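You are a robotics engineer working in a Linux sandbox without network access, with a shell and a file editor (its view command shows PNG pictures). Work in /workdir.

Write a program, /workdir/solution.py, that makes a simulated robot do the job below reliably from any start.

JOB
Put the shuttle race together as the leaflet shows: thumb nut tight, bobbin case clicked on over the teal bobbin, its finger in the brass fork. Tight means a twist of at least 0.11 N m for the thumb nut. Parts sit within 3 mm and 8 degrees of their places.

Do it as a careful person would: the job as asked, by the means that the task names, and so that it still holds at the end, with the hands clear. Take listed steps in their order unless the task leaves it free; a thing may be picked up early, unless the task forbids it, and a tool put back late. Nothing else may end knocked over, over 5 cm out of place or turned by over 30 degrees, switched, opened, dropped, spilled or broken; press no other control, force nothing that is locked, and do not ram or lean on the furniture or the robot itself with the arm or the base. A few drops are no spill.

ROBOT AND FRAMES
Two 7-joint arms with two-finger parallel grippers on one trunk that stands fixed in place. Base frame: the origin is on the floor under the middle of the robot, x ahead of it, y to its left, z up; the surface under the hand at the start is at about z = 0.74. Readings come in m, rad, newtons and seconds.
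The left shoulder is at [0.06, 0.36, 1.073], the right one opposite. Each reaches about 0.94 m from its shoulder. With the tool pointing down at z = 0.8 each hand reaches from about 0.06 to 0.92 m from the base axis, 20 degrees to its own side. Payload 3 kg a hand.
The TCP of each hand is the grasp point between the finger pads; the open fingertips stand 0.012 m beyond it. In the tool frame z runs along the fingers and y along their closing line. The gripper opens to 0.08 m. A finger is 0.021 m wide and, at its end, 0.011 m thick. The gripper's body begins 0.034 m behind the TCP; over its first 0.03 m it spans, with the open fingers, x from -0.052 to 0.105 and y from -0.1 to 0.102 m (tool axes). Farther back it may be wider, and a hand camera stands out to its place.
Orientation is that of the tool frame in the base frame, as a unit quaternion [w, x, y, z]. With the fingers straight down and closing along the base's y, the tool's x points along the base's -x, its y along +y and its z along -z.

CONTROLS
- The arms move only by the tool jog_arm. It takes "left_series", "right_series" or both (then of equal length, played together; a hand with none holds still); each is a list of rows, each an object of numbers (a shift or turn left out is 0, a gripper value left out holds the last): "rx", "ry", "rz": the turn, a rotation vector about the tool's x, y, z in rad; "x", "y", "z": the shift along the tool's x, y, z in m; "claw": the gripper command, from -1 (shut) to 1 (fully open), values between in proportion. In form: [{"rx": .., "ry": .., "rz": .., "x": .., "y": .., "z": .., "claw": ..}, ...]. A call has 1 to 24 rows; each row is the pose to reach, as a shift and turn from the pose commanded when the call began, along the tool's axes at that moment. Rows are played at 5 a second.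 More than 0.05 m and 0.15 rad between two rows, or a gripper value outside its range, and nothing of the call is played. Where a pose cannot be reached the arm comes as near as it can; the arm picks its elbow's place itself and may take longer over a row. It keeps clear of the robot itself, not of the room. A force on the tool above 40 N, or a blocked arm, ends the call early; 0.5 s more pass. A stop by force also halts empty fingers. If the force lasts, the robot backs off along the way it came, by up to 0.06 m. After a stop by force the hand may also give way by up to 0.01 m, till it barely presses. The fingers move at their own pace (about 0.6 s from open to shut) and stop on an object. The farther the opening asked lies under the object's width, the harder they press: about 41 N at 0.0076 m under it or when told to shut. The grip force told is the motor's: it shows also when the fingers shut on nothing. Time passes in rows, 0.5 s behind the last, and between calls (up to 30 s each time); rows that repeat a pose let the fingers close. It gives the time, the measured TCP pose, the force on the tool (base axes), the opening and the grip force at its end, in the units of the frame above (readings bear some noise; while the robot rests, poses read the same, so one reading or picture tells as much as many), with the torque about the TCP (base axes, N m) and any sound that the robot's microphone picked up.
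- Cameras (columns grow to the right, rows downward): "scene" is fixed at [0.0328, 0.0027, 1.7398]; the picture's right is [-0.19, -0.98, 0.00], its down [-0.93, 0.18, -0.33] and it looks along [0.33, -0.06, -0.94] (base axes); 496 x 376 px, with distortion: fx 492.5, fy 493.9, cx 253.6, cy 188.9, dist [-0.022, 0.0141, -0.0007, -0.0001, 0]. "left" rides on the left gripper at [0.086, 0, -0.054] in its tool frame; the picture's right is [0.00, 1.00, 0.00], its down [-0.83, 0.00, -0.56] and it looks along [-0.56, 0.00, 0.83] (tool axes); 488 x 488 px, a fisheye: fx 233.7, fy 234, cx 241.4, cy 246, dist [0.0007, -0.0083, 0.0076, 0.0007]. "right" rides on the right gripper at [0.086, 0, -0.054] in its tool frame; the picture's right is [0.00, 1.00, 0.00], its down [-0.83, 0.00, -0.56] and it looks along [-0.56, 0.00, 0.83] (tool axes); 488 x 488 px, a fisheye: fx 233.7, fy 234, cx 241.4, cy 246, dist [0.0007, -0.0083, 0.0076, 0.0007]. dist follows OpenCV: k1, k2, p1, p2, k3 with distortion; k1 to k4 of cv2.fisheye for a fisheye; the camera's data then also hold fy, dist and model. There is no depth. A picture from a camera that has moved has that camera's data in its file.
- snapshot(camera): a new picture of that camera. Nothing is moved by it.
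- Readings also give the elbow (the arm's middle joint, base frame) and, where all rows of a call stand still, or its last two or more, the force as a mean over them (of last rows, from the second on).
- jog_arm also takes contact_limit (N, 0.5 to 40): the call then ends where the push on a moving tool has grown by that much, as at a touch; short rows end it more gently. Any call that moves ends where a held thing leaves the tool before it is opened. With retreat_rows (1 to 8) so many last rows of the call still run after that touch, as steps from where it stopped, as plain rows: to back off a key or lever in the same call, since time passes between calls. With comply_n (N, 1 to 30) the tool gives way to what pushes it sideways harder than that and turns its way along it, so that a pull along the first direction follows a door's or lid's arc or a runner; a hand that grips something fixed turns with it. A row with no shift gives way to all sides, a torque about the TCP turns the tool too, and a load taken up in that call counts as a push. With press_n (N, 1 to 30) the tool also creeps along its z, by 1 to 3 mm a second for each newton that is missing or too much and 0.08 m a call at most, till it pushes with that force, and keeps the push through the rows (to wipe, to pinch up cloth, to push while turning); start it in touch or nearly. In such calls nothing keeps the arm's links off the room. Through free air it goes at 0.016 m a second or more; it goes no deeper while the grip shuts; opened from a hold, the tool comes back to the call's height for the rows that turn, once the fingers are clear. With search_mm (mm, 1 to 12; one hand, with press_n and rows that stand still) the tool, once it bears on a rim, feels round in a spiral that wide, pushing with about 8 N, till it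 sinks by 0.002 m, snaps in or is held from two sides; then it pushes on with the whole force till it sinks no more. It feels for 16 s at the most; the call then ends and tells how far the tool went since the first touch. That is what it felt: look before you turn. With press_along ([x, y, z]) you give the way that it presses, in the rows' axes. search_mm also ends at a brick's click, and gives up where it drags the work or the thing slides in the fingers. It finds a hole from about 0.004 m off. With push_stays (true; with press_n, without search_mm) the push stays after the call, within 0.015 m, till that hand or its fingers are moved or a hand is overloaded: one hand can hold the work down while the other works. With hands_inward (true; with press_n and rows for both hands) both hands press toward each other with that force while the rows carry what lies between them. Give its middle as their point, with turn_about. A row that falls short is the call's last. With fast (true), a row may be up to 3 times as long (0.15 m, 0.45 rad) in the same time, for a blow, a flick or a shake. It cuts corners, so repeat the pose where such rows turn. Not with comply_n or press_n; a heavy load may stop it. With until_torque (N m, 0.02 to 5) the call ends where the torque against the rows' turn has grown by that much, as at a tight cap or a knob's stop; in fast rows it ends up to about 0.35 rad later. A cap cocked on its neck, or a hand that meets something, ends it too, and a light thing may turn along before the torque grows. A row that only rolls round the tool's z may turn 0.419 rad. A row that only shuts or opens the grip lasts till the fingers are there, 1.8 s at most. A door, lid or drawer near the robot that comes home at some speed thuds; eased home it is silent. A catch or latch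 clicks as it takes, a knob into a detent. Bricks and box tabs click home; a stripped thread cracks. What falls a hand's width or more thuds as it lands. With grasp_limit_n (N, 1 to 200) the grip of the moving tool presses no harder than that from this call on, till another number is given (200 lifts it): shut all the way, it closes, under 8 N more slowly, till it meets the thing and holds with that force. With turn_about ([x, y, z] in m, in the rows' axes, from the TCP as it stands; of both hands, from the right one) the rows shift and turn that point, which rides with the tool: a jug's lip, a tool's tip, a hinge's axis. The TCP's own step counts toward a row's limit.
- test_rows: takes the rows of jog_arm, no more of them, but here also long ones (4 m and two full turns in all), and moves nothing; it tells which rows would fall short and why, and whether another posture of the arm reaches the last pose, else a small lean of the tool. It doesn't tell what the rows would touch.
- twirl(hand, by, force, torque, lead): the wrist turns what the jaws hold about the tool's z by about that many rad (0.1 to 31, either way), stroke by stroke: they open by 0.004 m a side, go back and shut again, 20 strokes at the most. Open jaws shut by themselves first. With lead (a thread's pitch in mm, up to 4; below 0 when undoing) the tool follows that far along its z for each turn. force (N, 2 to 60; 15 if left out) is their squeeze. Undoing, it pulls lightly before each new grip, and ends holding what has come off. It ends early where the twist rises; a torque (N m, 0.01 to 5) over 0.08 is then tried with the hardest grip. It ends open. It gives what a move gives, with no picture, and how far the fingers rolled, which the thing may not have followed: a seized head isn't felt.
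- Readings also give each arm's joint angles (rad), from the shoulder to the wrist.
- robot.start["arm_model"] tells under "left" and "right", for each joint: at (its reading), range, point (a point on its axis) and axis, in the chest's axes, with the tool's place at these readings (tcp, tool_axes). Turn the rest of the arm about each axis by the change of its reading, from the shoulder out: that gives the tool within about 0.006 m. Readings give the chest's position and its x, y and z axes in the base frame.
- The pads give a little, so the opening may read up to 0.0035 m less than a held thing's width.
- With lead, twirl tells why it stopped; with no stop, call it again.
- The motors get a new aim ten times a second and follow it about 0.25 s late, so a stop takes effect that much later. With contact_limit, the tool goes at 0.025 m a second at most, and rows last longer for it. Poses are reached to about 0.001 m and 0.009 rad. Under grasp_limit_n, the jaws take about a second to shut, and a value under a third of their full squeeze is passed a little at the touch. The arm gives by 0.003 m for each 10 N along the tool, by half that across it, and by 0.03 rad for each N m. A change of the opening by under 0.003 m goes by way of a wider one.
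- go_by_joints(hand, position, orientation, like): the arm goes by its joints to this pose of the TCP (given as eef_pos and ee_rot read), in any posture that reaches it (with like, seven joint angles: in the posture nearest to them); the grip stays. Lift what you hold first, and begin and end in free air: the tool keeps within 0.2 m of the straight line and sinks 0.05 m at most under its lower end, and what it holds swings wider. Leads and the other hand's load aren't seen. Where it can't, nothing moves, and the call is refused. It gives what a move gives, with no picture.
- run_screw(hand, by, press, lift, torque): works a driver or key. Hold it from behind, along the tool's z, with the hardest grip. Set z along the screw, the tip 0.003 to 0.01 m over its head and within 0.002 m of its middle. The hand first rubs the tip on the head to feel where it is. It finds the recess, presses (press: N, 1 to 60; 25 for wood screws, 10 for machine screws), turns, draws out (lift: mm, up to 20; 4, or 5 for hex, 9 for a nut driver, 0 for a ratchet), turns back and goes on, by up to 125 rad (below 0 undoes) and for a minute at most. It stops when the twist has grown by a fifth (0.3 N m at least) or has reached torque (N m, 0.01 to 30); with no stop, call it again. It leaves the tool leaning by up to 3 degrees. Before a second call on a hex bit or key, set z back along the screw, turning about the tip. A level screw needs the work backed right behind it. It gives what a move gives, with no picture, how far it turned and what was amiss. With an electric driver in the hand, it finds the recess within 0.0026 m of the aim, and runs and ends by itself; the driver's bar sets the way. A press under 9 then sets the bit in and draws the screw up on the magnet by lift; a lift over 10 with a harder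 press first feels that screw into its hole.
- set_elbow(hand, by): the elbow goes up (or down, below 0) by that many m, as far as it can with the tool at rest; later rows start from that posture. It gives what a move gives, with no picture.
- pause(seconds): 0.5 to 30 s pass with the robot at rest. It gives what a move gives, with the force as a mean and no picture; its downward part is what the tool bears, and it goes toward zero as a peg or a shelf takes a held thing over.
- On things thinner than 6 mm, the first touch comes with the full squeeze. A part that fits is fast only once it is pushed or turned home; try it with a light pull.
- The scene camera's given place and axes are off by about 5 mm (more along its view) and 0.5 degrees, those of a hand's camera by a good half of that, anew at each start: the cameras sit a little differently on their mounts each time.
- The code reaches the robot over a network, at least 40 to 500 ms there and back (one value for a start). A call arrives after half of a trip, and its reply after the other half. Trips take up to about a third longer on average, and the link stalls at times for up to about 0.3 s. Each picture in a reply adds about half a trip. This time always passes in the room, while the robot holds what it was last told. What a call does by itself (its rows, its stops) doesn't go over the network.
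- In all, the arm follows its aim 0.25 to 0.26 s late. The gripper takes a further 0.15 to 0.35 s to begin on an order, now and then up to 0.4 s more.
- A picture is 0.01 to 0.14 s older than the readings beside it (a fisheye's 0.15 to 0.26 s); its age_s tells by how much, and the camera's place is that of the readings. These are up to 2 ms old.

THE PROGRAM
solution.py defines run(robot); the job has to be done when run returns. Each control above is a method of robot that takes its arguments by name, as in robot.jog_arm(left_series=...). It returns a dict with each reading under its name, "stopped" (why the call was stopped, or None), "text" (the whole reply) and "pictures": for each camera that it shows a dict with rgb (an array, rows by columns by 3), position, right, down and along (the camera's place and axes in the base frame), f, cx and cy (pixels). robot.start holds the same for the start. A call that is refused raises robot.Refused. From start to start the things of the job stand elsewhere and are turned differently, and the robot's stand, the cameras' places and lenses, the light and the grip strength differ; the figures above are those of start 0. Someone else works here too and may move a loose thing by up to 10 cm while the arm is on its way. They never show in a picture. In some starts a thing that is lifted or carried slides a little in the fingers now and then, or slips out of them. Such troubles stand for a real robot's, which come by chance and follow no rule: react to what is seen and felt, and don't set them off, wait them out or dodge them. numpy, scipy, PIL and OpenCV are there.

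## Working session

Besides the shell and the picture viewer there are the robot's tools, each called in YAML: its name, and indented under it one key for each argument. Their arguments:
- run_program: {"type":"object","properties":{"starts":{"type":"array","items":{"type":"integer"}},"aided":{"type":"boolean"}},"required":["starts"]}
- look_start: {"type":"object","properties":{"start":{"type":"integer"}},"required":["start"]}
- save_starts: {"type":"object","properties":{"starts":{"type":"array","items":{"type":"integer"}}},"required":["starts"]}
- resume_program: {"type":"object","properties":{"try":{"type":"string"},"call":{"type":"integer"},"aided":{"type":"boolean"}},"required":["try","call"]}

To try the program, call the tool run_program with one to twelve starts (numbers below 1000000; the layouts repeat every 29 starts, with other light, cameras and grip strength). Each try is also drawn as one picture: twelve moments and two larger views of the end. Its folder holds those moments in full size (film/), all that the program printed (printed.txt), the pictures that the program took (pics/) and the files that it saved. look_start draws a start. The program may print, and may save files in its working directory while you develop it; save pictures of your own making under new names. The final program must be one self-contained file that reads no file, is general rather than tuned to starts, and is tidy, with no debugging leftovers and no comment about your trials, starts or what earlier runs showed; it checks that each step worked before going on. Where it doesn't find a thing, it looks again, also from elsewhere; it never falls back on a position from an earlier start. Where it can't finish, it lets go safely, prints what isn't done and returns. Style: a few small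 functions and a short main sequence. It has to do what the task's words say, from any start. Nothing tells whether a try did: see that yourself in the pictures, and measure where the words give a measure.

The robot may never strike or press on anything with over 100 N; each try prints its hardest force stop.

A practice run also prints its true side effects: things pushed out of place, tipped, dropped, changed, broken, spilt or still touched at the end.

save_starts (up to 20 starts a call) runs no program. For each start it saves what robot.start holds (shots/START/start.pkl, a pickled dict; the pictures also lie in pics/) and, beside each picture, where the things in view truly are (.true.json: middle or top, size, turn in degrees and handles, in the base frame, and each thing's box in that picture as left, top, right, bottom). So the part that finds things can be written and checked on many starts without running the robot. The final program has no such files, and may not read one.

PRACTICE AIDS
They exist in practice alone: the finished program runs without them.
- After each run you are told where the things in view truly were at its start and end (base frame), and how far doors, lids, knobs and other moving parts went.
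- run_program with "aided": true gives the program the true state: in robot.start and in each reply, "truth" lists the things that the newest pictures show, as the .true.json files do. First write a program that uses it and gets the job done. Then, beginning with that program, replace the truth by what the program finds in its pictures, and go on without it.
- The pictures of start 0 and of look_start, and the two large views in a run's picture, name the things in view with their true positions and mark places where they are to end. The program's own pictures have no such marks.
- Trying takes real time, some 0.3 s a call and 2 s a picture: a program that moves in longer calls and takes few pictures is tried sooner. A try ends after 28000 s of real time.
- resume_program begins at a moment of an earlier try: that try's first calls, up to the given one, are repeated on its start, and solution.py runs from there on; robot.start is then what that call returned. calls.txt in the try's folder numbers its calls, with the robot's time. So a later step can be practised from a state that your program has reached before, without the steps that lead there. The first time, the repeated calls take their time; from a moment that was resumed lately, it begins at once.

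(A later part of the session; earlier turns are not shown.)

```bash
cd /workdir && ls && ls dev && wc -l dev/c?_*.py solution.py && cat dev/c4_hand.py
```

```text
data
dev
pics
runs
shots
solution.py
start0
view
X.pkl
build.py
c1_shapes.py
c2_vision.py
c3_search.py
c4_hand.py
c5_look.py
c6_steps.py
col.py
collect.py
dbg.py
ed.py
exp1.py
exp2.py
exp20.py
exp21.py
exp22.py
exp23.py
exp3.py
exp4.py
exp5.py
expT.py
fit0.py
geo.py
layouts.txt
leaf.py
lib0.py
measure.py
mos.py
old
parts.py
parts2.py
refit.py
sheet.py
t.py
t1.py
t10.py
t11.py
t12.py
t13.py
t14.py
t15.py
t16.py
t17.py
t18.py
t19.py
t2.py
t3.py
t4.py
t5.py
t6.py
t7.py
t8.py
t9.py
v1.py
v2.py
   190 dev/c1_shapes.py
   111 dev/c2_vision.py
   166 dev/c3_search.py
   160 dev/c4_hand.py
   190 dev/c5_look.py
   315 dev/c6_steps.py
  1159 solution.py
  2291 total


# ---------------------------------------------------------------- hands

class Trouble(Exception):
    """A step did not work."""


TIP = 12                             # the fingertips stand this far beyond the TCP
CAMERA = np.array([86.0, 0, -54])    # in the tool frame
MIDDLE_ROLL = 45                     # the middle of the wrist's range, from the arm's own direction
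BODY = np.array([(x, y, z) for x, z in ((-52, -80), (-52, -44), (-30, -34), (0, -34), (35, -34))
                 for y in np.linspace(-102, 102, 13)]
                + [(x, y, z) for x, z in ((60, -34), (85, -44), (106, -56)) for y in (-25, 0, 25)])


def hull(opening):
    """Points on the underside of the hand, in the tool frame."""
    tips = [(x, side * (opening / 2 + y), z) for x in (-10, -5, 0, 5, 10) for side in (-1, 1)
            for y, z in ((0, TIP), (4, TIP), (8, TIP), (12, TIP), (18, -6))]
    return np.vstack([BODY, tips])


def fingers(opening):
    return tuple(box(-9, 9, y, y + 14.5, -34, TIP) for y in (opening / 2, -opening / 2 - 14.5))


class Hand:
    """An arm, the pose it was last told (aim), the pose it has (at), and the part it holds at pose hold."""

    def __init__(self, robot, side):
        self.robot, self.side, self.sign = robot, side, 1 if side == 'left' else -1
        self.shoulder, self.home = np.array([60, 360 * self.sign]), pose(370, 540 * self.sign, 1100) @ DOWN
        self.mount, self.part, self.hold, self.heard = np.eye(4), None, None, ''
        self.read(robot.start)
        self.aim = self.at

    def read(self, reply):
        w, x, y, z = reply[self.side + '_ee_rot']
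        self.at = pose(*1000 * np.array(reply[self.side + '_eef_pos']),
                       *Rotation.from_quat([x, y, z, w]).as_rotvec(degrees=True))
        self.width = 1000 * reply[self.side + '_gripper_width']
        self.stopped = reply.get('stopped') or ''
        self.heard += str(reply.get('heard', ''))
        CLOCK[:] = reply.get('time_s', 0), reply  # DEV
        if reply.get('heard'): log('  heard', reply['heard'])  # DEV
        if 'out of reach' in reply['text']: log('  SHORT', self.side, self.at[:3, 3], self.roll(self.at), reply['text'].split('as the arm can')[1][:120].split('\n')[0])  # DEV

    @property
    def parked(self):
        return apart(self.aim, self.home) < 20

    def rest(self):
        """Waits till the arm stands still."""
        for _ in range(5):
            before = self.at
            self.read(self.robot.pause(seconds=0.5))
            if norm((self.at - before)[:3, 3]) < 0.3:
                break

    def look(self):
        """A picture at rest. The aim is drawn towards the measured pose, so that the two do not drift apart."""
        self.rest()
        drift = numbers(inv(self.aim) @ self.at)
        self.aim = self.aim @ pose(*drift * np.where(abs(drift) > 2, 0.8, 0.35))
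        view = View(self.robot.snapshot(camera=self.side)['pictures'][self.side], self)
        keep(view, aim=self.aim)  # DEV
        return view

    def bodies(self):
        """What the hand itself hides from its camera."""
        return [(fingers(self.width), self.at)] + ([(SHAPES[self.part], self.at @ self.hold)] if self.part else [])

    def jog(self, goals, opening=None, **options):
        """One call through these poses. Tells whether it got to the last."""
        rows = []
        for goal in goals:
            step = numbers(inv(self.aim) @ goal)
            rows.append(dict(zip(('x', 'y', 'z', 'rx', 'ry', 'rz'), [*step[:3] / 1000, *np.radians(step[3:])])))
            if opening is not None:
                rows[-1]['claw'] = min(opening, 80) / 40 - 1
        try:
            self.read(self.robot.jog_arm(**{self.side + '_series': rows}, **options))
        except self.robot.Refused as refusal:
            raise Trouble(refusal)
        if not self.stopped and norm(numbers(inv(goals[-1]) @ self.at)) > 10:
            self.rest()
        arrived = not self.stopped and norm(numbers(inv(goals[-1]) @ self.at)) < 10
        if 'on the row' in self.stopped:
            way = (goals[-1] - self.aim)[:3, 3]
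            self.aim = pose(*way * (way @ (self.at - goals[-1])[:3, 3]) / max(way @ way, 1e-6)) @ goals[-1]
        else:
            self.aim = goals[-1] if arrived else self.at
        if not arrived and 'on the row' not in self.stopped and 'torque grew' not in self.stopped: log('  jog', self.stopped[:110], numbers(inv(goals[-1]) @ self.at), options)  # DEV
        return arrived

    def follow(self, path, opening=None, **options):
        return all(self.jog(path[first:first + 24], opening, **options) for first in range(0, len(path), 24))

    def move(self, goal, opening=None, step=30, **options):
        """Straight to a pose nearby."""
        change = numbers(inv(self.aim) @ goal)
        count = int(max(norm(change[:3]) / step, norm(change[3:]) / 7)) + 1
        return self.follow([self.aim @ pose(*change * (i + 1) / count) for i in range(count)], opening, **options)

    def grip(self, opening, **options):
        self.jog([self.aim] * 3, opening, **options)

    def bearing(self, T):
        return np.degrees(np.arctan2(*(T[:2, 3] - self.shoulder)[::-1]))

    def roll(self, T):
        """How far the wrist is turned at this pose from the middle of its range."""
        return wrap(np.degrees(np.arctan2(-T[0, 1], T[1, 1])) - self.bearing(T) - MIDDLE_ROLL)

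    def above(self, spot, height, roll):
        """The pose with the fingers straight down at this height over the table, and the wrist at this roll."""
        return pose(*spot[:2, 3], TABLE + height, rz=self.bearing(spot) + MIDDLE_ROLL + roll) @ DOWN

    def stretch(self, points):
        """By how much these points are too near, too far, or too far on the other hand's side for easy work."""
        far = norm(points[..., :2] - self.shoulder, axis=-1)
        return np.maximum(abs(far - 500) - 220, 0) + np.maximum(-self.sign * points[..., 1] - 240, 0)

    def strain(self, T):
        """The cost of a pose near the ends of the arm's reach or of the wrist's range."""
        stretch, roll = self.stretch(apply(T, np.array([0, 0, -250]))), abs(self.roll(T))
        return max(stretch - 15, 0) ** 2 / 120 + max(roll - 130, 0) ** 2 / 10 + roll / 200

    def in_reach(self, T):
        out = T[:2, 3] - self.shoulder
        return pose(*out * (np.clip(norm(out), 275, 770) / norm(out) - 1)) @ T

    def travel(self, goal, bench, opening=None):
        """Parks the other hand. Then up, across above everything on the way, and down."""
        for other in bench.hands:
            if other is not self and not other.parked and goal is not self.home:
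                other.travel(other.home, bench)
        start, shift, path = self.aim, (goal - self.aim)[:3, 3], []
        turn = self.roll(goal) + self.bearing(goal) - self.roll(start) - self.bearing(start)
        tilt = numbers(inv(pose(rz=turn) @ start) @ goal)[3:]
        for part in np.linspace(0, 1, int(max(norm(shift) / 36, (abs(turn) + norm(tilt)) / 8)) + 2):
            T = pose(rz=turn * part) @ start @ pose(0, 0, 0, *tilt * part)
            T[:3, 3] = start[:3, 3] + shift * part
            path.append(self.in_reach(T))
        body = np.vstack([hull(self.width), hull(opening or self.width)]
                         + ([apply(self.hold, creases(SHAPES[self.part])[::8, :3])] if self.part else []))
        level = max(min(max(start[2, 3], goal[2, 3]), TABLE + 120),
                    *(T[2, 3] + bench.depth(apply(T, body), wide=True).max() + 10 for T in path))
        path = [pose(z=max(level - T[2, 3], 0)) @ T for T in path]
        up, down = ([T + (near - T) * part for part in np.linspace(0, 1, int(norm((near - T)[:3, 3]) / 35) + 2)[:-1]]
                    for T, near in ((start, path[0]), (goal, path[-1])))
        if not self.follow(up[1:] + path + down[::-1], opening):
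            raise Trouble(self.stopped or 'the hand did not get where it was sent')


def hand_for(bench, spot):
    """The hand that reaches this spot, if possible the race as well, and is at work already."""
    return min(bench.hands, key=lambda hand: 3 * hand.stretch(spot[:3, 3]) + hand.stretch(bench.poses['race'][:3, 3])
               + 5 * hand.parked)
```

```bash
cd /workdir && cat dev/c5_look.py
```

```text
# ---------------------------------------------------------------- looking

FLAT = (4, 4, 0.005, 0.005, 0.005, 9)  # how far a thing that stands on level ground may be from where it seems to be
ASKEW = (4, 4, 5, 8, 8, 9)
SURVEY = [(520, 340, 1080, 0), (520, 110, 1080, 0), (320, 110, 970, 10), (320, 340, 970, 10)]


def survey(bench):
    """Eight pictures of the whole table."""
    views = []
    for hand in bench.hands:
        for x, y, z, tilt in SURVEY:
            hand.travel(pose(x, y * hand.sign, z, ry=tilt) @ DOWN @ pose(*-CAMERA), bench, 80)
            views.append(hand.look())
        learn_table_tint(views[-4:])
    map_table(views, bench)
    return views


def map_table(views, bench):
    """Finds the tray and the tall things."""
    starts = [T @ pose(rz=turn) for _, T in spots_seen(views, bench, 'tray')[:4] for turn in (0, 180)]
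    starts += [bench.poses['tray']] if 'tray' in bench.poses else []
    if starts:
        bench.poses['tray'], support = best_fit(views, SHAPES['tray'], starts, (9, 9, *FLAT[2:]))
        log('tray', support, err('tray', bench.poses['tray']))  # DEV
    bench.map_tall_things(views)


def look_at(hand, bench, spot, ahead=65, height=125, rolls=range(-130, 131, 10)):
    """A picture with the spot at this x of the tool and so far under the camera, or as near to that as there is room."""
    def cost(T):
        overlap = bench.overlap(apply(pose(z=-10) @ hand.in_reach(T), hull(80)))
        return hand.strain(T) + overlap + abs(hand.roll(T) - hand.roll(hand.aim)) / 100 + T[2, 3] / 10

    goal = min((hand.above(spot, height + higher, roll) @ pose(-ahead, 0, -CAMERA[2])
                for roll in rolls for higher in (0, 25, 50, 90)), key=cost)
    hand.travel(hand.in_reach(goal), bench, None if hand.part else 80)
    return hand.look()


def follow_up(view, bench):
    """Corrects the poses of tray and race from a close picture. Tells whether the race was seen at its place."""
    seen = set()
    for name, reach in ('tray', 190), ('race', 130):
        if name in bench.poses and norm(bench.poses[name][:2, 3] - view.eye[:2]) < reach:
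            T, support = fit([view], bench.shapes[name], bench.poses[name], FLAT, view.hand.bodies())
            log('   follow', name, support, numbers(inv(bench.poses[name]) @ T)[[0, 1, 5]], err(name, T))  # DEV
            if support > 0.25:
                bench.poses[name] = T
                seen.add(name)
    if 'race' in seen:
        view.ignore(bench.shapes['race'], bench.poses['race'], view.hand.bodies())
    bench.redraw()
    return 'race' in seen


def race_in(view, bench):
    """The race as a picture from above shows it, at whatever height it seems to be."""
    found = sightings(view, bench, 'race')
    if not found:
        return None, 0
    starts = [found[0][1] @ pose(z=z, rz=turn) for z in (-6, 0, 6) for turn in (0, 180)]
    return best_fit([view], bench.shapes['race'], starts, (4, 4, 4, 0.5, 0.5, 9))


def calibrate(hand, bench, spot):
    """Finds the race, and how the camera sits on the hand, from pictures on three sides. Tells whether they agree."""
    hand.mount, views, seen = np.eye(4), [], []
    for roll in -110, 0, 110:
        views.append(look_at(hand, bench, spot, 75, 135, range(roll - 30, roll + 31, 10)))
        spot, support = race_in(views[-1], bench)
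        log('race', hand.side, support, err('race', spot))  # DEV
        if support < 0.3:
            return False
        seen.append(spot[:3, 3] - [0, 0, TABLE])
        bench.poses['race'] = spot
        bench.redraw()
    x, y, *shift = np.linalg.lstsq(np.vstack([np.c_[np.eye(3, 2), -view.given[:3, :3]] for view in views]),
                                   np.concatenate(seen), rcond=None)[0]
    hand.mount = pose(*shift)
    views.append(look_at(hand, bench, spot, 0, 135))
    race, _ = best_fit(views, SHAPES['race'], [pose(x, y, TABLE, rz=heading(spot) + turn) for turn in (0, 180)], FLAT)
    for _ in range(2):
        race, support = fit(views, SHAPES['race'], race, FLAT, reaches=(4, 3, 3, 2, 2, 1.5, 1.5), with_mount=True)
    log('mount', np.array(shift), numbers(hand.mount), support, err('race', race))  # DEV
    bench.poses['race'] = race
    return support > 0.35 and norm(shift) < 15


def get_bearings(bench):
    """Maps the table, finds the race and the parts, and calibrates the hands' cameras."""
    for _ in range(3):
        with suppress(Trouble):
            views = survey(bench)
            for _, spot in spots_seen(views, bench, 'race')[:1] * 2:
                if all(calibrate(hand, bench, bench.poses.get('race', spot)) for hand in bench.hands[::-1]):
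                    map_table(views, bench)
                    return bench.take_stock(views, spot)
        bench.poses.pop('race', None)
    raise Trouble('the race is not to be seen')


def watch_race(hand, bench):
    """A picture from where the hand is, if the race is still under it. Else finds the race again and gives None."""
    view = hand.look()
    if follow_up(view, bench):
        return view
    for height in 220, 320:
        race, support = race_in(look_at(hand, bench, bench.poses['race'], 30, height), bench)
        if support > 0.2:
            race, support = race_in(look_at(hand, bench, race, 75, 140), bench)
            log('race anew', support, err('race', race))  # DEV
            if support > 0.3:
                bench.poses['race'] = pose(*race[:2, 3], TABLE, rz=heading(race))
                bench.redraw()
                return None
    raise Trouble('the race is not to be seen')


# The ways in which a part can lie other than upright: how far it is tipped, and how it is turned about its axis.
TIPPED = {'bobbin': [(90, 0)], 'nut': [(93, 0), (180, 0)], 'ring': [], 'hook': [(187, 0), (110, 180)],
          'case': [(90, 0), (90, 115), (90, -115), (180, 0)]}


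def poses_near(views, bench, name, T):
    """Fits a part to the pictures as sighted and upside down: standing level, resting on something, or higher up."""
    shape, others = SHAPES[name], [(bench.shapes['race'], bench.poses['race'])]
    starts = [T] + [T @ pose(rz=180)] * (name == 'ring')
    if lean(T) < 30:
        yield from (fit(views, shape, start, FLAT, others) for start in starts)
        starts += [start @ lying(name, 180, 180, centred=False) for start in starts if name != 'bobbin']
    sight = views[0].eye - T[:3, 3]
    for start in [bench.resting(name, start) for start in starts] + [pose(*7 * sight / sight[2]) @ S for S in starts]:
        found, support = fit(views, shape, start, ASKEW, others)
        points = apply(found, creases(shape)[:, :3])
        sunk = (bench.read(bench.ground, points) - points[:, 2]).max()
        yield found, support - 0.03 - (lean(found) > 30) * (0.02 + 0.02 * max(sunk - 2, 0))


def inspect(bench, name, spot):
    """The pose of a part near this spot, from a picture from above and one from aside; None if it is not there."""
    hand, views = hand_for(bench, spot), []
    for ahead in 65, 10:
        views.append(look_at(hand, bench, spot, ahead))
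        follow_up(views[-1], bench)
    results = list(poses_near(views, bench, name, spot))
    for rests in [np.eye(4)], [lying(name, *way) for way in TIPPED[name]]:
        for _, T in sightings(views[0], bench, name, rests, spot)[:1 + 2 * len(rests)]:
            results += poses_near(views, bench, name, T)
        T, support = max(results, key=lambda result: result[1])
        log('inspect', hand.side, name, [(round(s, 2), round(lean(R))) for R, s in sorted(results, key=lambda r: -r[1])[:5]], err(name, T))  # DEV
        if support > 0.45:
            break
    if support < 0.35:
        return None
    if name in ROUND or lean(T) > 30:
        return T
    return best_fit(views, SHAPES[name], [T @ pose(rz=turn) for turn in (-7, 0, 7)], ASKEW if lean(T) > 0.1 else FLAT,
                    [(bench.shapes['race'], bench.poses['race'])])[0]


def likely_spots(bench, name, last):
    """Where to look for a part: where it was last seen, round about there, where else it seemed to be, anywhere."""
    tried = []
    if last is not None:
        yield last
        view = look_at(hand_for(bench, last), bench, last, 0, 260)
        follow_up(view, bench)
        tried = [last] + [T for _, T in spots_seen([view], bench, name, [last])[:2]]
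        yield from tried[1:]
    yield from (T for _, T in bench.spots[name] if all(apart(T, other) > 18 for other in tried))
    yield from (T for _, T in spots_seen(survey(bench), bench, name)[:5])


def locate(bench, name):
    """Finds a part. Another part that was taken to lie there is now looked for at this one's old place."""
    last = bench.poses.pop(name, None)
    for spot in likely_spots(bench, name, last):
        T = inspect(bench, name, spot)
        if T is not None:
            for mistaken in [other for other in SEATS if other in bench.poses and apart(bench.poses[other], T) < 14]:
                bench.poses[mistaken] = T if last is None else last
            bench.redraw()
            bench.poses[name] = T
            log('located', name, err(name, T))  # DEV
            return T
    raise Trouble(f'the {name} is not to be seen')
```

```bash
cd /workdir && cat dev/c6_steps.py
```

```text
# ---------------------------------------------------------------- picking and placing

def grips(name):
    """The grips on an upright part: TCP pose in the part's frame, width, cost, and whether it fits at the seat."""
    def grip(turn, x, y, tips, width, cost, fits=True):
        return [(pose(rz=turn) @ pose(x, y, tips + TIP, rz=flip) @ DOWN, width, cost, fits) for flip in (0, 180)]

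    if name == 'hook':
        ways = [grip(turn, x, 6.1, tips, 17.4, abs(turn) / 20 + abs(x) + tips - 6.5)
                for turn in range(-35, 36, 7) for x in (0, -4, 4) for tips in (6.5, 10)]
        ways += [grip(90 + turn, 4.5, 0, 6.5, 28.2, 6 + abs(turn) / 10) for turn in (-10, 0, 10)]
    elif name == 'ring':
        ways = [grip(90, x, 0, 5.2, 13.8, abs(x - 24.8)) for x in (24.8, 21)]
        ways += [grip(turn, 0, 0, 1.2, 53.8, 4 + abs(turn) / 20) for turn in range(-45, 46, 15)]
    elif name == 'case':
        ways = [grip(90 + turn, x, 0, tips, 24.6, abs(x) + tips - 8, abs(turn) == 40)
                for turn in range(-40, 41, 10) for x in (0, -4, 4) for tips in (8, 11.5)]
    else:
        width, depths = {'bobbin': (20.2, (3, 6.5)), 'nut': (19.4, (3.5, 6.5, 11.5))}[name]
        ways = [grip(turn, x, 0, tips, width, abs(x) + tips - depths[0])
                for turn in range(0, 180, 10) for x in (0, -4, 4, -7, 7) for tips in depths]
    return [way for pair in ways for way in pair]


def seat_cost(hand, bench, T, wide=False):
    return hand.strain(T) + bench.overlap(apply(T, BODY), wide)


def choose_grip(hand, bench, name, T):
    """The best grip, its width, and whether the part can go to its seat in it."""
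    ways, seat = grips(name), bench.poses['race'] @ SEATS[name]
    here = np.array([cost + hand.strain(T @ G) + bench.overlap(apply(T @ G, hull(width + 8))) for G, width, cost, _ in ways])
    there = np.array([0 if name in ROUND else seat_cost(hand, bench, seat @ G) if fits else np.inf for G, _, _, fits in ways])
    there -= there.min()
    best = (here + np.minimum(there, 20)).argmin()
    log('grip', hand.side, name, numbers(ways[best][0] @ DOWN)[[0, 1, 2, 5]], ways[best][1], 'cost', here[best], there[best], 'roll', hand.roll(T @ ways[best][0]))  # DEV
    return *ways[best][:2], there[best] < 20


def pick(hand, bench, name, T, G, width):
    """Grips a part gently, so that it is not flung if it slips, and lifts it a little."""
    hand.travel(T @ G @ pose(z=-24), bench, width + 8)
    view = hand.look()
    follow_up(view, bench)
    seen, support = fit([view], SHAPES[name], T, (2, 2, 0.3, 0.5, 0.5, 3), hand.bodies())
    log('hover', name, support, numbers(inv(T) @ seen))  # DEV
    if support < 0.2:
        raise Trouble(f'the {name} is no longer there')
    if hand.move(T @ G @ pose(z=-5), step=2, contact_limit=4):
        hand.move(T @ G, step=0.8, contact_limit=4)
    short = -apply(inv(T @ G), hand.at[:3, 3])[2]
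    if short > 3:
        bench.bump(apply(hand.at, hull(width + 8)[len(BODY):]))
        raise Trouble(f'a finger met something beside the {name}')
    hand.grip(width - 4.2)
    hand.rest()
    hand.part, hand.span, hand.heard = name, width, ''
    hand.hold = hand.gripped = inv(hand.at) @ T
    hand.hold[1, 3] = inv(G)[1, 3]
    del bench.poses[name]
    bench.redraw()
    hand.first_seen = seen_in_hand(hand.look(), hand)
    log('gripped', name, 'short', short, 'width', hand.width, width, CLOCK[1][hand.side + '_gripper_force'])  # DEV
    if abs(hand.width - width + 0.7) > 1.6 or not hand.move(pose(z=10) @ hand.aim, step=3, contact_limit=5):
        release(hand, bench)
        raise Trouble(f'the {name} did not come up')


def holding(hand):
    return hand.part and hand.width > hand.span - 2.6


def release(hand, bench):
    """Opens the fingers, draws them back, and notes where the part should now be."""
    name, T = hand.part, hand.at @ hand.hold
    hand.grip(hand.span + 6)
    hand.part, bench.poses[name] = None, T
    hand.move(hand.aim @ pose(z=-26), step=9)
    bench.redraw()


def free_spot(hand, bench):
    """A bare place on the table near the hand, well away from everything, that both hands reach."""
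    grid = level_grid((520, -50), (220, 350), 10).reshape(-1, 3)
    cells = bench.cells(grid)
    room = np.minimum(bench.room, ndimage.distance_transform_edt(bench.wide == 0) + 20)[cells]
    clear = ndimage.distance_transform_edt(bench.tall == 0)[cells]
    cost = (norm(grid - hand.at[:3, 3], axis=1) / 10 + 2 * np.maximum(75 - room, 0) + np.maximum(120 - clear, 0)
            + sum(other.stretch(grid + [20, 0, 0]) for other in bench.hands))
    return pose(*grid[cost.argmin()])


def set_down(hand, bench, goal=None):
    """Lowers the held part onto a free spot, the tool turned as in the goal (else so that the part is level)."""
    spot, tool = free_spot(hand, bench), inv(hand.hold) if goal is None else goal
    points = apply(tool @ hand.hold, creases(SHAPES[hand.part])[:, :3])
    tool = pose(*-points.mean(0)[:2], -min(*points[:, 2], *apply(tool, hull(hand.span))[:, 2] - 1.5)) @ tool
    goal = min((spot @ pose(rz=turn) @ tool for turn in range(0, 360, 10)),
               key=lambda T: seat_cost(hand, bench, T, wide=True) + abs(hand.roll(T)) / 30)
    hand.travel(pose(z=14) @ goal, bench)
    hand.move(pose(z=-1) @ goal, step=0.8, contact_limit=3)
    release(hand, bench)


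def purchase(points, tool):
    """Where the pads would close on these points: the tool's pose, the width, and a cost if they would bear badly."""
    x, y, z = apply(inv(tool), points).T
    between, on_pad = y[(abs(x) < 12) & (z < TIP + 1.5)], (abs(x) < 8.5) & (abs(z - 2) < 8.5)
    sides = [np.c_[x, z][on_pad & (abs(y - end) < 0.9)] for end in (between.min(initial=99), between.max(initial=-99))]
    if min(map(len, sides)) == 0:
        return tool, 0, np.inf
    cost = 80 / min(map(len, sides)) ** 0.5 + norm(sides[0].mean(0) - sides[1].mean(0))
    return tool @ pose(y=(between.min() + between.max()) / 2), np.ptp(between) + 0.7, cost


def upturns(hand, bench, name, T):
    """Ways to grip a tipped part and tilt the tool so that it comes up: cost, grip, width and the tool's last tilt."""
    points, tilts = apply(T, lattice(SHAPES[name], 0.7)), (-28, -14, 0, 18, 36, 52)
    fallen, ground = np.degrees(np.arctan2(T[1, 2], T[0, 2])), points[:, 2].min()
    for turn, first, x, lift in product(range(0, 360, 180 if lean(T) < 160 else 30), tilts, range(-12, 13, 3), (1.5, 4, 8)):
        tool = pose(*points.mean(0)[:2], rz=fallen + turn) @ pose(x) @ DOWN @ pose(ry=first)
        tool, width, cost = purchase(points, pose(z=ground + lift - apply(tool, hull(0))[:, 2].min()) @ tool)
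        last = min((DOWN @ pose(ry=tilt) for tilt in tilts), key=lambda last: lean(last @ inv(tool) @ T))
        drop = apply(last @ inv(tool), points[::7])[:, 2].min() - apply(last, hull(0))[:, 2].min()
        cost += lean(last @ inv(tool) @ T) / 4 + max(drop, 0) + seat_cost(hand, bench, tool, wide=True)
        yield cost + bench.overlap(apply(tool, hull(width + 8))), inv(T) @ tool, width, last


def turn_up(hand, bench, name, T):
    """Turns a tipped part as far towards upright as the wrist can, and sets it down."""
    cost, G, width, last = min(upturns(hand, bench, name, T), key=lambda way: way[0])
    log('turn up', name, cost, numbers(G), width, lean(last @ inv(G)), 'tilts', lean(T @ G @ DOWN), lean(last @ DOWN))  # DEV
    pick(hand, bench, name, T, G, width)
    set_down(hand, bench, last)


def seen_in_hand(view, hand):
    """The held part's pose in the hand as a picture shows it, where it may have slid or swung since it was gripped."""
    swings = (0, -10, 10) if hand.part == 'ring' else (0,)
    starts = [hand.at @ pose(z=slid, ry=swing) @ hand.gripped for slid in (0, 3.5) for swing in swings]
    seen, support = best_fit([view], SHAPES[hand.part], starts, (0.8, 0.8, 3, 3, 3, 3), hand.bodies()[:1])
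    log('in hand', hand.part, support, numbers(inv(hand.at) @ seen @ inv(hand.gripped)), hand.width, err(hand.part, seen))  # DEV
    return inv(hand.at) @ seen if support > 0.25 else hand.gripped


def check_hold(view, hand):
    """Makes sure that the part is still held, and notes where it is if it has slid or swung."""
    if not holding(hand):
        raise Trouble(f'the {hand.part} slipped out')
    x, _, z, _, swing, _ = numbers(seen_in_hand(view, hand) @ inv(hand.first_seen))
    hand.hold = pose(x, 0, z, ry=swing) @ hand.gripped if abs(z) > 1.8 or abs(swing) > 3 else hand.gripped


# Heights in the race: where a part begins to meet it, where the part comes to bear, where the fingertips do.
DEPTHS = {'hook': (29, 22, 28), 'bobbin': (40, 23.6, 37), 'ring': (43, 28, 28), 'nut': (43, 38.5, 32.5),
          'case': (40, 23.6, 39.6)}
NUDGES = [(0.5 * k ** 0.5 * np.cos(2.4 * k), 0.5 * k ** 0.5 * np.sin(2.4 * k)) for k in range(12)]


def insert(hand, bench):
    """Lowers the held part into the race till it or the fingers bear there. Where it meets an edge it tries again."""
    name = hand.part
    meets, bears, fingertips = DEPTHS[name]
    turns = [pose(rz=turn) for turn in range(0, 360, 10 if name in ROUND else 360)]

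    def tool(turn, height, x=0, y=0):
        return bench.poses['race'] @ pose(x, y, height - SEATS[name][2, 3]) @ SEATS[name] @ turn @ inv(hand.hold)

    for nudge in NUDGES:
        turn = min(turns, key=lambda turn: seat_cost(hand, bench, tool(turn, bears))
                   + abs(hand.roll(tool(turn, bears)) - hand.roll(hand.aim)) / 100)
        hand.travel(tool(turn, max(meets + 10, 51)), bench)
        view = watch_race(hand, bench)
        if view is None:
            continue
        check_hold(view, hand)
        hand.move(tool(turn, meets + 3, *nudge), step=5, contact_limit=3)
        hand.move(tool(turn, bears - 2, *nudge), step=1, contact_limit=3)
        hand.rest()
        at = inv(bench.poses['race']) @ hand.at
        above = min((at @ hand.hold)[2, 3] - bears, at[2, 3] - TIP - fingertips)
        log('insert', hand.side, name, np.array(nudge), 'above', above, 'base', numbers(at @ hand.hold)[[0, 1, 2, 5]], 'tips', at[2, 3] - TIP, tell(name))  # DEV
        if above < 1.3 and holding(hand):
            release(hand, bench)
            bench.poses[name] = bench.poses['race'] @ SEATS[name]
            return
    raise Trouble(f'the {name} does not go in')


def carry(hand, bench, name, T):
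    """Picks a part up and puts it into the race, or else down again where it is easier to take."""
    if lean(T) > 30:
        return turn_up(hand, bench, name, T)
    G, width, fits = choose_grip(hand, bench, name, T)
    pick(hand, bench, name, T, G, width)
    race = bench.poses['race'][:3, 3]
    if fits and hand.stretch(race) < min(other.stretch(race) for other in bench.hands) + 25:
        insert(hand, bench)
    else:
        set_down(hand, bench)


def sits(bench, name, T, proud):
    """Whether a part at this pose is in its seat, or stands at most so far proud of it."""
    x, y, z, _, _, turn = numbers(inv(bench.poses['race'] @ SEATS[name]) @ T)
    log('sits', name, np.array([x, y, z, turn, lean(T)]), tell(name))  # DEV
    return np.hypot(x, y) < 2.7 and -3 < z < proud and lean(T) < 5 and (name in ROUND or abs(turn) < 6)


# ---------------------------------------------------------------- fastening

def tighten(hand, bench):
    """Turns the nut on in strokes till it stops three strokes in a row with more than the twist asked for."""
    nut = bench.poses['nut']

    def tool(roll, turned):
        return hand.above(bench.poses['race'] @ SEATS['nut'], max(nut[2, 3] - TABLE + 7 - turned / 450, 39.5) + TIP, roll)

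    rolls = np.arange(130, -131, -10)
    costs = np.array([bench.overlap(apply(tool(roll, 9000), BODY)) for roll in rolls])
    labels, _ = ndimage.label(costs <= np.sort(costs)[5])
    rolls = rolls[labels == np.bincount(labels[labels > 0]).argmax()][:25]
    hand.travel(pose(z=15) @ tool(rolls[0], 0), bench, 27)
    if not watch_race(hand, bench):
        raise Trouble('the race was moved')
    turned, stops = 0, 0
    while stops < 3 and turned < 3600:
        hand.follow([hand.aim @ pose(rz=-turn) for turn in np.arange(20, rolls[0] - hand.roll(hand.aim) + 1, 20)])
        hand.move(tool(rolls[0], turned), step=5, contact_limit=8)
        hand.grip(0, grasp_limit_n=23)
        hand.jog([hand.aim @ pose(z=turn / 450, rz=turn) for turn in rolls[0] - rolls[2::2]], until_torque=0.125)
        turned, stops = turned + max(rolls[0] - hand.roll(hand.at), 20), (stops + 1) * ('torque' in hand.stopped)
        log('stroke', turned, stops, hand.width, CLOCK[1][hand.side + '_gripper_force'], CLOCK[1][hand.side + '_torque'], numbers(inv(bench.poses['race'] @ SEATS['nut']) @ hand.at)[:3], tell('nut'), err('race', bench.poses['race']))  # DEV
        hand.grip(27, grasp_limit_n=200)
    hand.move(pose(z=26) @ hand.aim)
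    bench.poses['nut'] = bench.poses['race'] @ SEATS['nut']
    if stops < 3:
        raise Trouble('the nut does not get tight')


def click_on(hand, bench):
    """Presses the case down with the shut fingers till it snaps on."""
    top = min((hand.above(bench.poses['case'], SEATS['case'][2, 3] + 18 + TIP, roll) for roll in range(-130, 131, 10)),
              key=lambda T: seat_cost(hand, bench, T) + abs(T[:3, 1] @ bench.poses['race'][:3, 0]))
    hand.travel(pose(z=22) @ top, bench, 0)
    if not watch_race(hand, bench):
        raise Trouble('the race was moved')
    hand.move(pose(z=5) @ top, step=3, contact_limit=4)
    for force in 8, 18:
        hand.move(pose(z=-7) @ top, step=0.7, contact_limit=force)
        log('press', force, hand.at[2, 3] - top[2, 3], hand.heard, tell('case'))  # DEV
        if 'snap' in hand.heard:
            break
    hand.move(pose(z=26) @ top)
    if 'snap' not in hand.heard:
        raise Trouble('the case does not click on')


# How a part is made fast, and how far it may stand proud of its seat before that.
FASTENINGS = {'nut': (tighten, 7.5), 'case': (click_on, 4)}


# ---------------------------------------------------------------- the job

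def let_go(bench):
    """Puts down what a hand still holds, and gets the fingers clear."""
    for hand in bench.hands:
        with suppress(Trouble):
            if holding(hand):
                set_down(hand, bench)
        with suppress(Trouble):
            if hand.part:
                release(hand, bench)
            elif hand.at[2, 3] < TABLE + 100:
                hand.move(hand.aim @ pose(z=-30))


def fit_part(bench, name):
    """Looks where a part is and takes the next step with it, until it is seen to be fast in its seat."""
    fasten, proud = FASTENINGS.get(name, (None, 2.3))
    fast = fasten is None
    for _ in range(20):
        try:
            T = locate(bench, name)
            if not sits(bench, name, T, proud):
                fast = fasten is None
                carry(hand_for(bench, T), bench, name, T)
            elif fast and sits(bench, name, T, 2.5):
                return bench.build_in(name)
            else:
                fasten(hand_for(bench, T), bench)
                fast = True
        except Trouble as trouble:
            print(f'Looking again: {trouble}.')
            let_go(bench)
    raise Trouble(f'the {name} would not go on')


def run(robot):
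    robot = Spy(robot)  # DEV
    bench, to_do = Bench([Hand(robot, 'left'), Hand(robot, 'right')]), list(SEATS)
    try:
        get_bearings(bench)
        log('stock', *[(k, err(k, bench.poses[k])[:2]) for k in SEATS if k in bench.poses])  # DEV
        while to_do:
            fit_part(bench, to_do[0])
            to_do.pop(0)
        print('The shuttle race is together.')
    except Trouble as trouble:
        print(f'Gave up: {trouble}. Not fitted: {", ".join(to_do)}.')
    let_go(bench)
    log('end', *[(k, *tell(k)[1:]) for k in SEATS])  # DEV
    report()  # DEV
```

```bash
cd /workdir && cat dev/c1_shapes.py dev/c2_vision.py
```

```text
"""Puts the shuttle race together: hook, bobbin, ring, thumb nut, bobbin case.

Lengths are in mm and angles in degrees. A pose is a 4 x 4 matrix.
"""
from contextlib import suppress
from functools import lru_cache
from itertools import product

import cv2
import numpy as np
from numpy.linalg import inv, norm
from scipy import ndimage
from scipy.optimize import linprog
from scipy.spatial.transform import Rotation

TABLE = 740.0


# ---------------------------------------------------------------- poses

def pose(x=0, y=0, z=0, rx=0, ry=0, rz=0):
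    """The pose with this shift and rotation vector."""
    T = np.eye(4)
    T[:3, :3] = Rotation.from_rotvec([rx, ry, rz], degrees=True).as_matrix()
    T[:3, 3] = x, y, z
    return T


def numbers(T):
    """The shift and rotation vector of a pose."""
    return np.r_[T[:3, 3], Rotation.from_matrix(T[:3, :3]).as_rotvec(degrees=True)]


def apply(T, points):
    return points @ T[:3, :3].T + T[:3, 3]


def heading(T):
    return np.degrees(np.arctan2(T[1, 0], T[0, 0]))


def lean(T):
    return np.degrees(np.arccos(np.clip(T[2, 2], -1, 1)))


def apart(A, B):
    return norm((A - B)[:2, 3])


def wrap(angle):
    return (angle + 180) % 360 - 180


DOWN = pose(ry=180)


# ---------------------------------------------------------------- shapes

def box(x0, x1, y0, y1, z0, z1):
    return ('box', x0, x1, y0, y1, z0, z1)


def tube(outer, z0, z1, inner=0, arc=(0, 360), x=0, y=0):
    return ('tube', x, y, inner, outer, *np.radians(arc), z0, z1)


# Each part stands on z = 0 and is turned as in the finished race: stud towards +x, fork towards +y.
SHAPES = {
    'race': (box(-57.9, 57.9, -35.9, 35.9, 3.1, 14.9), tube(27, 14.9, 22.2), tube(27, 22.2, 27.3, 21.5),
             tube(21.5, 22.2, 27.3, 14.7, (186, 354)), box(-43, -25, -6.6, 6.6, 14.9, 27.3),
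             box(25, 43, -6.6, 6.6, 14.9, 27.3), tube(2.4, 27.3, 35, x=-37), tube(2.4, 27.3, 42, x=37)),
    'hook': (tube(13.8, 0, 1.7), tube(21, 0, 5.1, 13.05, (3, 177)), tube(14.85, 5.1, 14.7, 13.05, (18, 162)),
             tube(2.7, 1.7, 16.5)),
    'bobbin': (tube(10.25, 0, 0.6, 3), tube(9.6, 0.6, 10.8, 3), tube(10.25, 10.8, 11.4, 3)),
    'ring': (tube(26.9, 0, 4.5, 16.5), tube(6.85, 0, 4.5, 3, x=37), tube(6.85, 0, 4.5, 3, x=-37),
             box(24, 33, -4.8, 4.8, 0, 4.5), box(-33, -24, -4.8, 4.8, 0, 4.5),
             box(2.9, 6.9, 18.2, 23.9, 4.5, 12.4), box(-6.9, -2.9, 18.2, 23.9, 4.5, 12.4)),
    'nut': (tube(8.5, 0, 1.7, 2.75), tube(6.7, 1.7, 6, 2.75), tube(9.7, 6, 15.6, 2.75)),
    'case': (tube(12.3, 0, 14, 10.8), tube(12.3, 14, 16.7), box(-1.6, 1.6, 11, 23.9, 13.4, 16.4),
             box(-9.4, 9.4, -2.7, 2.7, 16.7, 18.5)),
    'tray': (box(-95, 95, -115, 115, 0, 6), box(-95, -89, -115, 115, 6, 11), box(89, 95, -115, 115, 6, 11),
             box(-89, 89, -115, -109, 6, 11), box(-89, 89, 109, 115, 6, 11), tube(22, 6, 15, x=44, y=48)),
}
# Where each part sits in the race, in the leaflet's order.
SEATS = {'hook': pose(z=22), 'bobbin': pose(z=23.7), 'ring': pose(z=28), 'nut': pose(x=37, z=32.5),
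         'case': pose(z=23.7)}
ROUND = ('bobbin', 'nut')


def seated(name):
    """A part's shape at its seat in the race."""
    x, _, z = SEATS[name][:3, 3]
    return tuple((kind, a + x, b + x * (kind == 'box'), *size, z0 + z, z1 + z)
                 for kind, a, b, *size, z0, z1 in SHAPES[name])


def inside(shape, points):
    x, y, z = np.moveaxis(points, -1, 0)
    hit = np.zeros(x.shape, bool)
    for kind, *size, z0, z1 in shape:
        if kind == 'box':
            here = (x > size[0]) & (x < size[1]) & (y > size[2]) & (y < size[3])
        else:
            cx, cy, inner, outer, a0, a1 = size
            r = np.hypot(x - cx, y - cy)
            here = (r >= inner) & (r < outer)
            if a1 - a0 < 6:
                here &= (np.arctan2(y - cy, x - cx) - a0) % (2 * np.pi) < a1 - a0
        hit |= here & (z >= z0) & (z < z1)
    return hit


@lru_cache(None)
def lattice(shape, step=1.5):
    """Points that fill a shape."""
    low, high = creases(shape)[:, :3].min(0) + 0.2, creases(shape)[:, :3].max(0)
    points = np.mgrid[tuple(slice(a, b, step) for a, b in zip(low, high))].reshape(3, -1).T
    return points[inside(shape, points)]


def lying(name, tip, spin=0, centred=True):
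    """The pose of a part that is turned about its axis, tipped over by so much, and rests on z = 0."""
    T = pose(rx=tip) @ pose(rz=spin)
    points = apply(T, creases(SHAPES[name])[:, :3])
    return pose(*-points.mean(0)[:2] * centred, -points[:, 2].min()) @ T


def dotted(lines):
    """Points about 1 mm apart on polylines, as rows of position and tangent."""
    rows = [np.zeros((0, 6))]
    for line in lines:
        for a, b in zip(np.array(line, float), np.array(line[1:], float)):
            n = max(1, round(norm(b - a)))
            along = (np.arange(n)[:, None] + 0.5) / n
            rows.append(np.c_[a + (b - a) * along, np.tile((b - a) / norm(b - a), (n, 1))])
    return np.vstack(rows)


def filled_around(shape, edge):
    """How many of twelve points round each edge point lie in the shape."""
    u = np.cross(edge[:, 3:], [0, 0, 1])
    u[norm(u, axis=1) < 0.5] = 1, 0, 0
    v = np.cross(edge[:, 3:], u)
    return sum(inside(shape, edge[:, :3] + 0.25 * (np.cos(a) * u + np.sin(a) * v))
               for a in np.radians(np.arange(15, 360, 30)))


@lru_cache(None)
def creases(shape):
    lines = []
    for kind, *size, z0, z1 in shape:
        if kind == 'box':
            corners = [(size[i], size[j]) for i, j in ((0, 2), (1, 2), (1, 3), (0, 3))]
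            outlines = [corners + corners[:1]]
        else:
            cx, cy, inner, outer, a0, a1 = size
            outlines = [[(cx + r * np.cos(a), cy + r * np.sin(a)) for a in np.linspace(a0, a1, int(r * (a1 - a0)) + 6)]
                        for r in (inner, outer) if r]
            corners = [arc[end] for end in (0, -1) for arc in outlines] if a1 - a0 < 6 else []
            outlines += [corners[:2], corners[2:]]
        lines += [[(*p, z) for p in outline] for outline in outlines for z in (z0, z1)]
        lines += [[(*p, z0), (*p, z1)] for p in corners]
    edge = dotted(lines)
    return edge[np.isin(filled_around(shape, edge), (2, 3, 4, 8, 9, 10))]


def contours(shape, eye):
    """The lines along which the round sides turn away from the eye."""
    lines = []
    for _, cx, cy, _, outer, a0, a1, z0, z1 in (solid for solid in shape if solid[0] == 'tube'):
        far = np.hypot(eye[0] - cx, eye[1] - cy)
        for side in (-1, 1) if far > outer + 15 else ():
            a = np.arctan2(eye[1] - cy, eye[0] - cx) + side * np.arccos(outer / far)
            if (a - a0) % (2 * np.pi) < a1 - a0:
                lines.append([(cx + outer * np.cos(a), cy + outer * np.sin(a), z) for z in (z0, z1)])
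    edge = dotted(lines)
    return edge[filled_around(shape, edge) < 8]


def visible_edges(shape, T, eye, others=()):
    """The edges of a shape at pose T that are hidden neither by itself nor by the other (shape, pose) pairs."""
    eye = apply(inv(T), eye)
    edge = np.vstack([creases(shape), contours(shape, eye)])
    sight = eye - edge[:, :3]
    sight /= norm(sight, axis=1)[:, None]
    rays = edge[:, None, :3] + sight[:, None] * np.r_[0.3:6:0.5, 6:45:1.2][:, None] + [0, 0, 0.01]
    hidden = inside(shape, rays).any(1)
    for other, where in others:
        hidden |= inside(other, apply(inv(where) @ T, rays[:, 1:])).any(1)
    return edge[~hidden]


# ---------------------------------------------------------------- pictures

FINGERS_ROW = 292    # the hand's own fingers fill its picture from this row on
# How much greener and redder than the table each thing is, and the tolerance.
TINTS = {'table': (0, 0, 1), 'tray': (-0.5, 2.5, 2.1), 'nut': (6.6, 8.4, 4), 'ring': (-2.8, -3.7, 2),
         **dict.fromkeys(('race', 'hook', 'bobbin', 'case'), (-1.9, -0.15, 0.9))}


def sample(image, pixels):
    return cv2.remap(image, pixels.astype(np.float32), None, cv2.INTER_CUBIC)


class View:
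    """A hand camera's picture. Its hand's mount corrects the camera's given place."""

    def __init__(self, picture, hand):
        self.picture, self.hand = picture, hand
        self.given = np.eye(4)
        self.given[:3] = np.c_[picture['right'], picture['down'], picture['along'], apply(hand.at, CAMERA)]
        bright, red, blue = cv2.split(cv2.cvtColor(picture['rgb'].astype(np.float32), cv2.COLOR_RGB2YCrCb))
        self.light = cv2.merge([cv2.GaussianBlur(channel, (0, 0), blur) * gain / np.median(bright)
                                for channel, blur, gain in ((bright, 0.5, 1), (red, 0.8, 4), (blue, 0.8, 4))])
        red, green, blue = cv2.split(np.log(cv2.GaussianBlur(picture['rgb'].astype(np.float32), (0, 0), 1) + 3))
        self.tint = cv2.merge([(green - (red + blue) / 2) / 0.05, (red - blue) / 0.16])
        self.fresh = np.ones(bright.shape, np.float32)

    @property
    def eye(self):
        return (self.given @ self.hand.mount)[:3, 3]

    def pixels(self, points, change=np.eye(4)):
        x, y, z = np.moveaxis(apply(inv(self.given @ self.hand.mount @ change), points), -1, 0)
        r, lens = np.hypot(x, y) + 1e-9, self.picture
        angle = np.arctan2(r, z)
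        scale = angle * np.polyval([*lens['dist'][3::-1], 1], angle ** 2) / r
        return np.stack([lens['f'] * x * scale + lens['cx'], lens['fy'] * y * scale + lens['cy']], -1)

    def shows(self, pixels, lowest=400):
        middle = (np.array(self.light.shape[1::-1]) - 1) / 2
        return (norm(pixels - middle, axis=-1) < middle.min() - 8) & (pixels[..., 1] < lowest)

    def sharpness(self, points):
        """How well the picture shows these points of a level surface."""
        sight = points - self.eye
        return 9e4 * (sight[..., 2] / (sight ** 2).sum(-1)) ** 2 * self.shows(self.pixels(points), FINGERS_ROW)

    def ignore(self, shape, T, others):
        """Leaves the edges of a known thing out of all later searches in this picture."""
        for pixel in self.pixels(apply(T, visible_edges(shape, T, self.eye, others)[:, :3])):
            cv2.circle(self.fresh, np.round(pixel).astype(int).tolist(), 1, 0, -1)

    def coloured(self, name):
        """Where the picture has the colour of this thing."""
        *tint, tolerance = TINTS[name]
        return (norm(self.tint - self.hand.table_tint - tint, axis=-1) < tolerance).astype(np.float32)

    def nearest_edge(self, pixels, normals, reach):
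        """How far along each normal the nearest edge of the picture lies, and how distinct it is (0 to 1)."""
        t = np.arange(-reach - 1, reach + 1.01, 0.25)
        line = pixels[:, None] + t[:, None] * normals[:, None]
        half = 0.5 * normals[:, None, ::-1] * [1, -1]
        profile = (sample(self.light, line + half) + sample(self.light, line - half)) / 2
        slope, t = norm(profile[:, 4:] - profile[:, :-4], axis=-1), t[3:-3]
        before, here, after = slope[:, :-2], slope[:, 1:-1], slope[:, 2:]
        peaks = (here > before) & (here >= after)
        best = np.arange(len(pixels)), (peaks * here / (here + 0.15) * np.exp(-(t / reach) ** 2)).argmax(1)
        between = (before - after)[best] / np.minimum((before - 2 * here + after)[best], -1e-6)
        return t[best[1]] + np.clip(between, -1, 1) / 8, peaks[best] / (1 + (0.05 / (here[best] + 1e-6)) ** 2)


def edge_equations(view, edge, T, reach, with_mount):
    """Per edge point: its change with the six numbers of the pose (and the mount), its error and its weight."""
    points = apply(T, edge[:, :3])
    pixels = view.pixels(points)
    tangent = view.pixels(apply(T, edge[:, :3] + edge[:, 3:])) - pixels
    length = norm(tangent, axis=1) + 1e-9
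    normals = tangent[:, ::-1] * [1, -1] / length[:, None]
    error, weight = view.nearest_edge(pixels, normals, reach)
    nudges = [pose(*nudge) for nudge in np.eye(6) * 0.01]
    moved = [view.pixels(apply(T @ nudge, edge[:, :3])) for nudge in nudges]
    moved += [view.pixels(points, nudge) if with_mount else pixels for nudge in nudges]
    share = view.shows(pixels) * sample(view.fresh, pixels[None])[0].clip(0, 1) * length / length.max()
    return ((np.array(moved) - pixels) * normals).sum(-1).T / 0.01, error, weight * share, share


def fit(views, shape, T, give, others=(), reaches=(7, 6, 5, 4, 3, 2, 1.5, 1.5), with_mount=False):
    """Draws a shape's edges onto those of the pictures, from pose T on, which may give by so much in each of its
    six numbers. Returns the pose and the share of the edges that the pictures bear out."""
    stiffness = 1 / np.r_[give, 3, 3, 3, 0.5, 0.5, 0.5] ** 2
    first, hand = T, views[0].hand
    for step, reach in enumerate(reaches):
        if step % 4 == 0:
            edges = [visible_edges(shape, T, view.eye, others) for view in views]
        rows = [edge_equations(view, edge, T, reach, with_mount) for view, edge in zip(views, edges) if len(edge)]
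        if not rows:
            return T, 0
        change, error, weight, share = (np.concatenate(column) for column in zip(*rows))
        support = (weight * np.exp(-(error / 0.7) ** 2)).sum() / max(share.sum(), 20)
        weight = weight / (1 + (error / (0.3 * reach)) ** 2)
        so_far = np.r_[numbers(inv(first) @ T), numbers(hand.mount) * with_mount]
        delta = np.linalg.solve(change.T @ (change * weight[:, None]) + np.diag(stiffness),
                                change.T @ (weight * error) - stiffness * so_far)
        T = T @ pose(*delta[:6])
        hand.mount = hand.mount @ pose(*delta[6:])
    return T, support


def best_fit(views, shape, starts, give, others=()):
    return max((fit(views, shape, T, give, others) for T in starts), key=lambda result: result[1])
```

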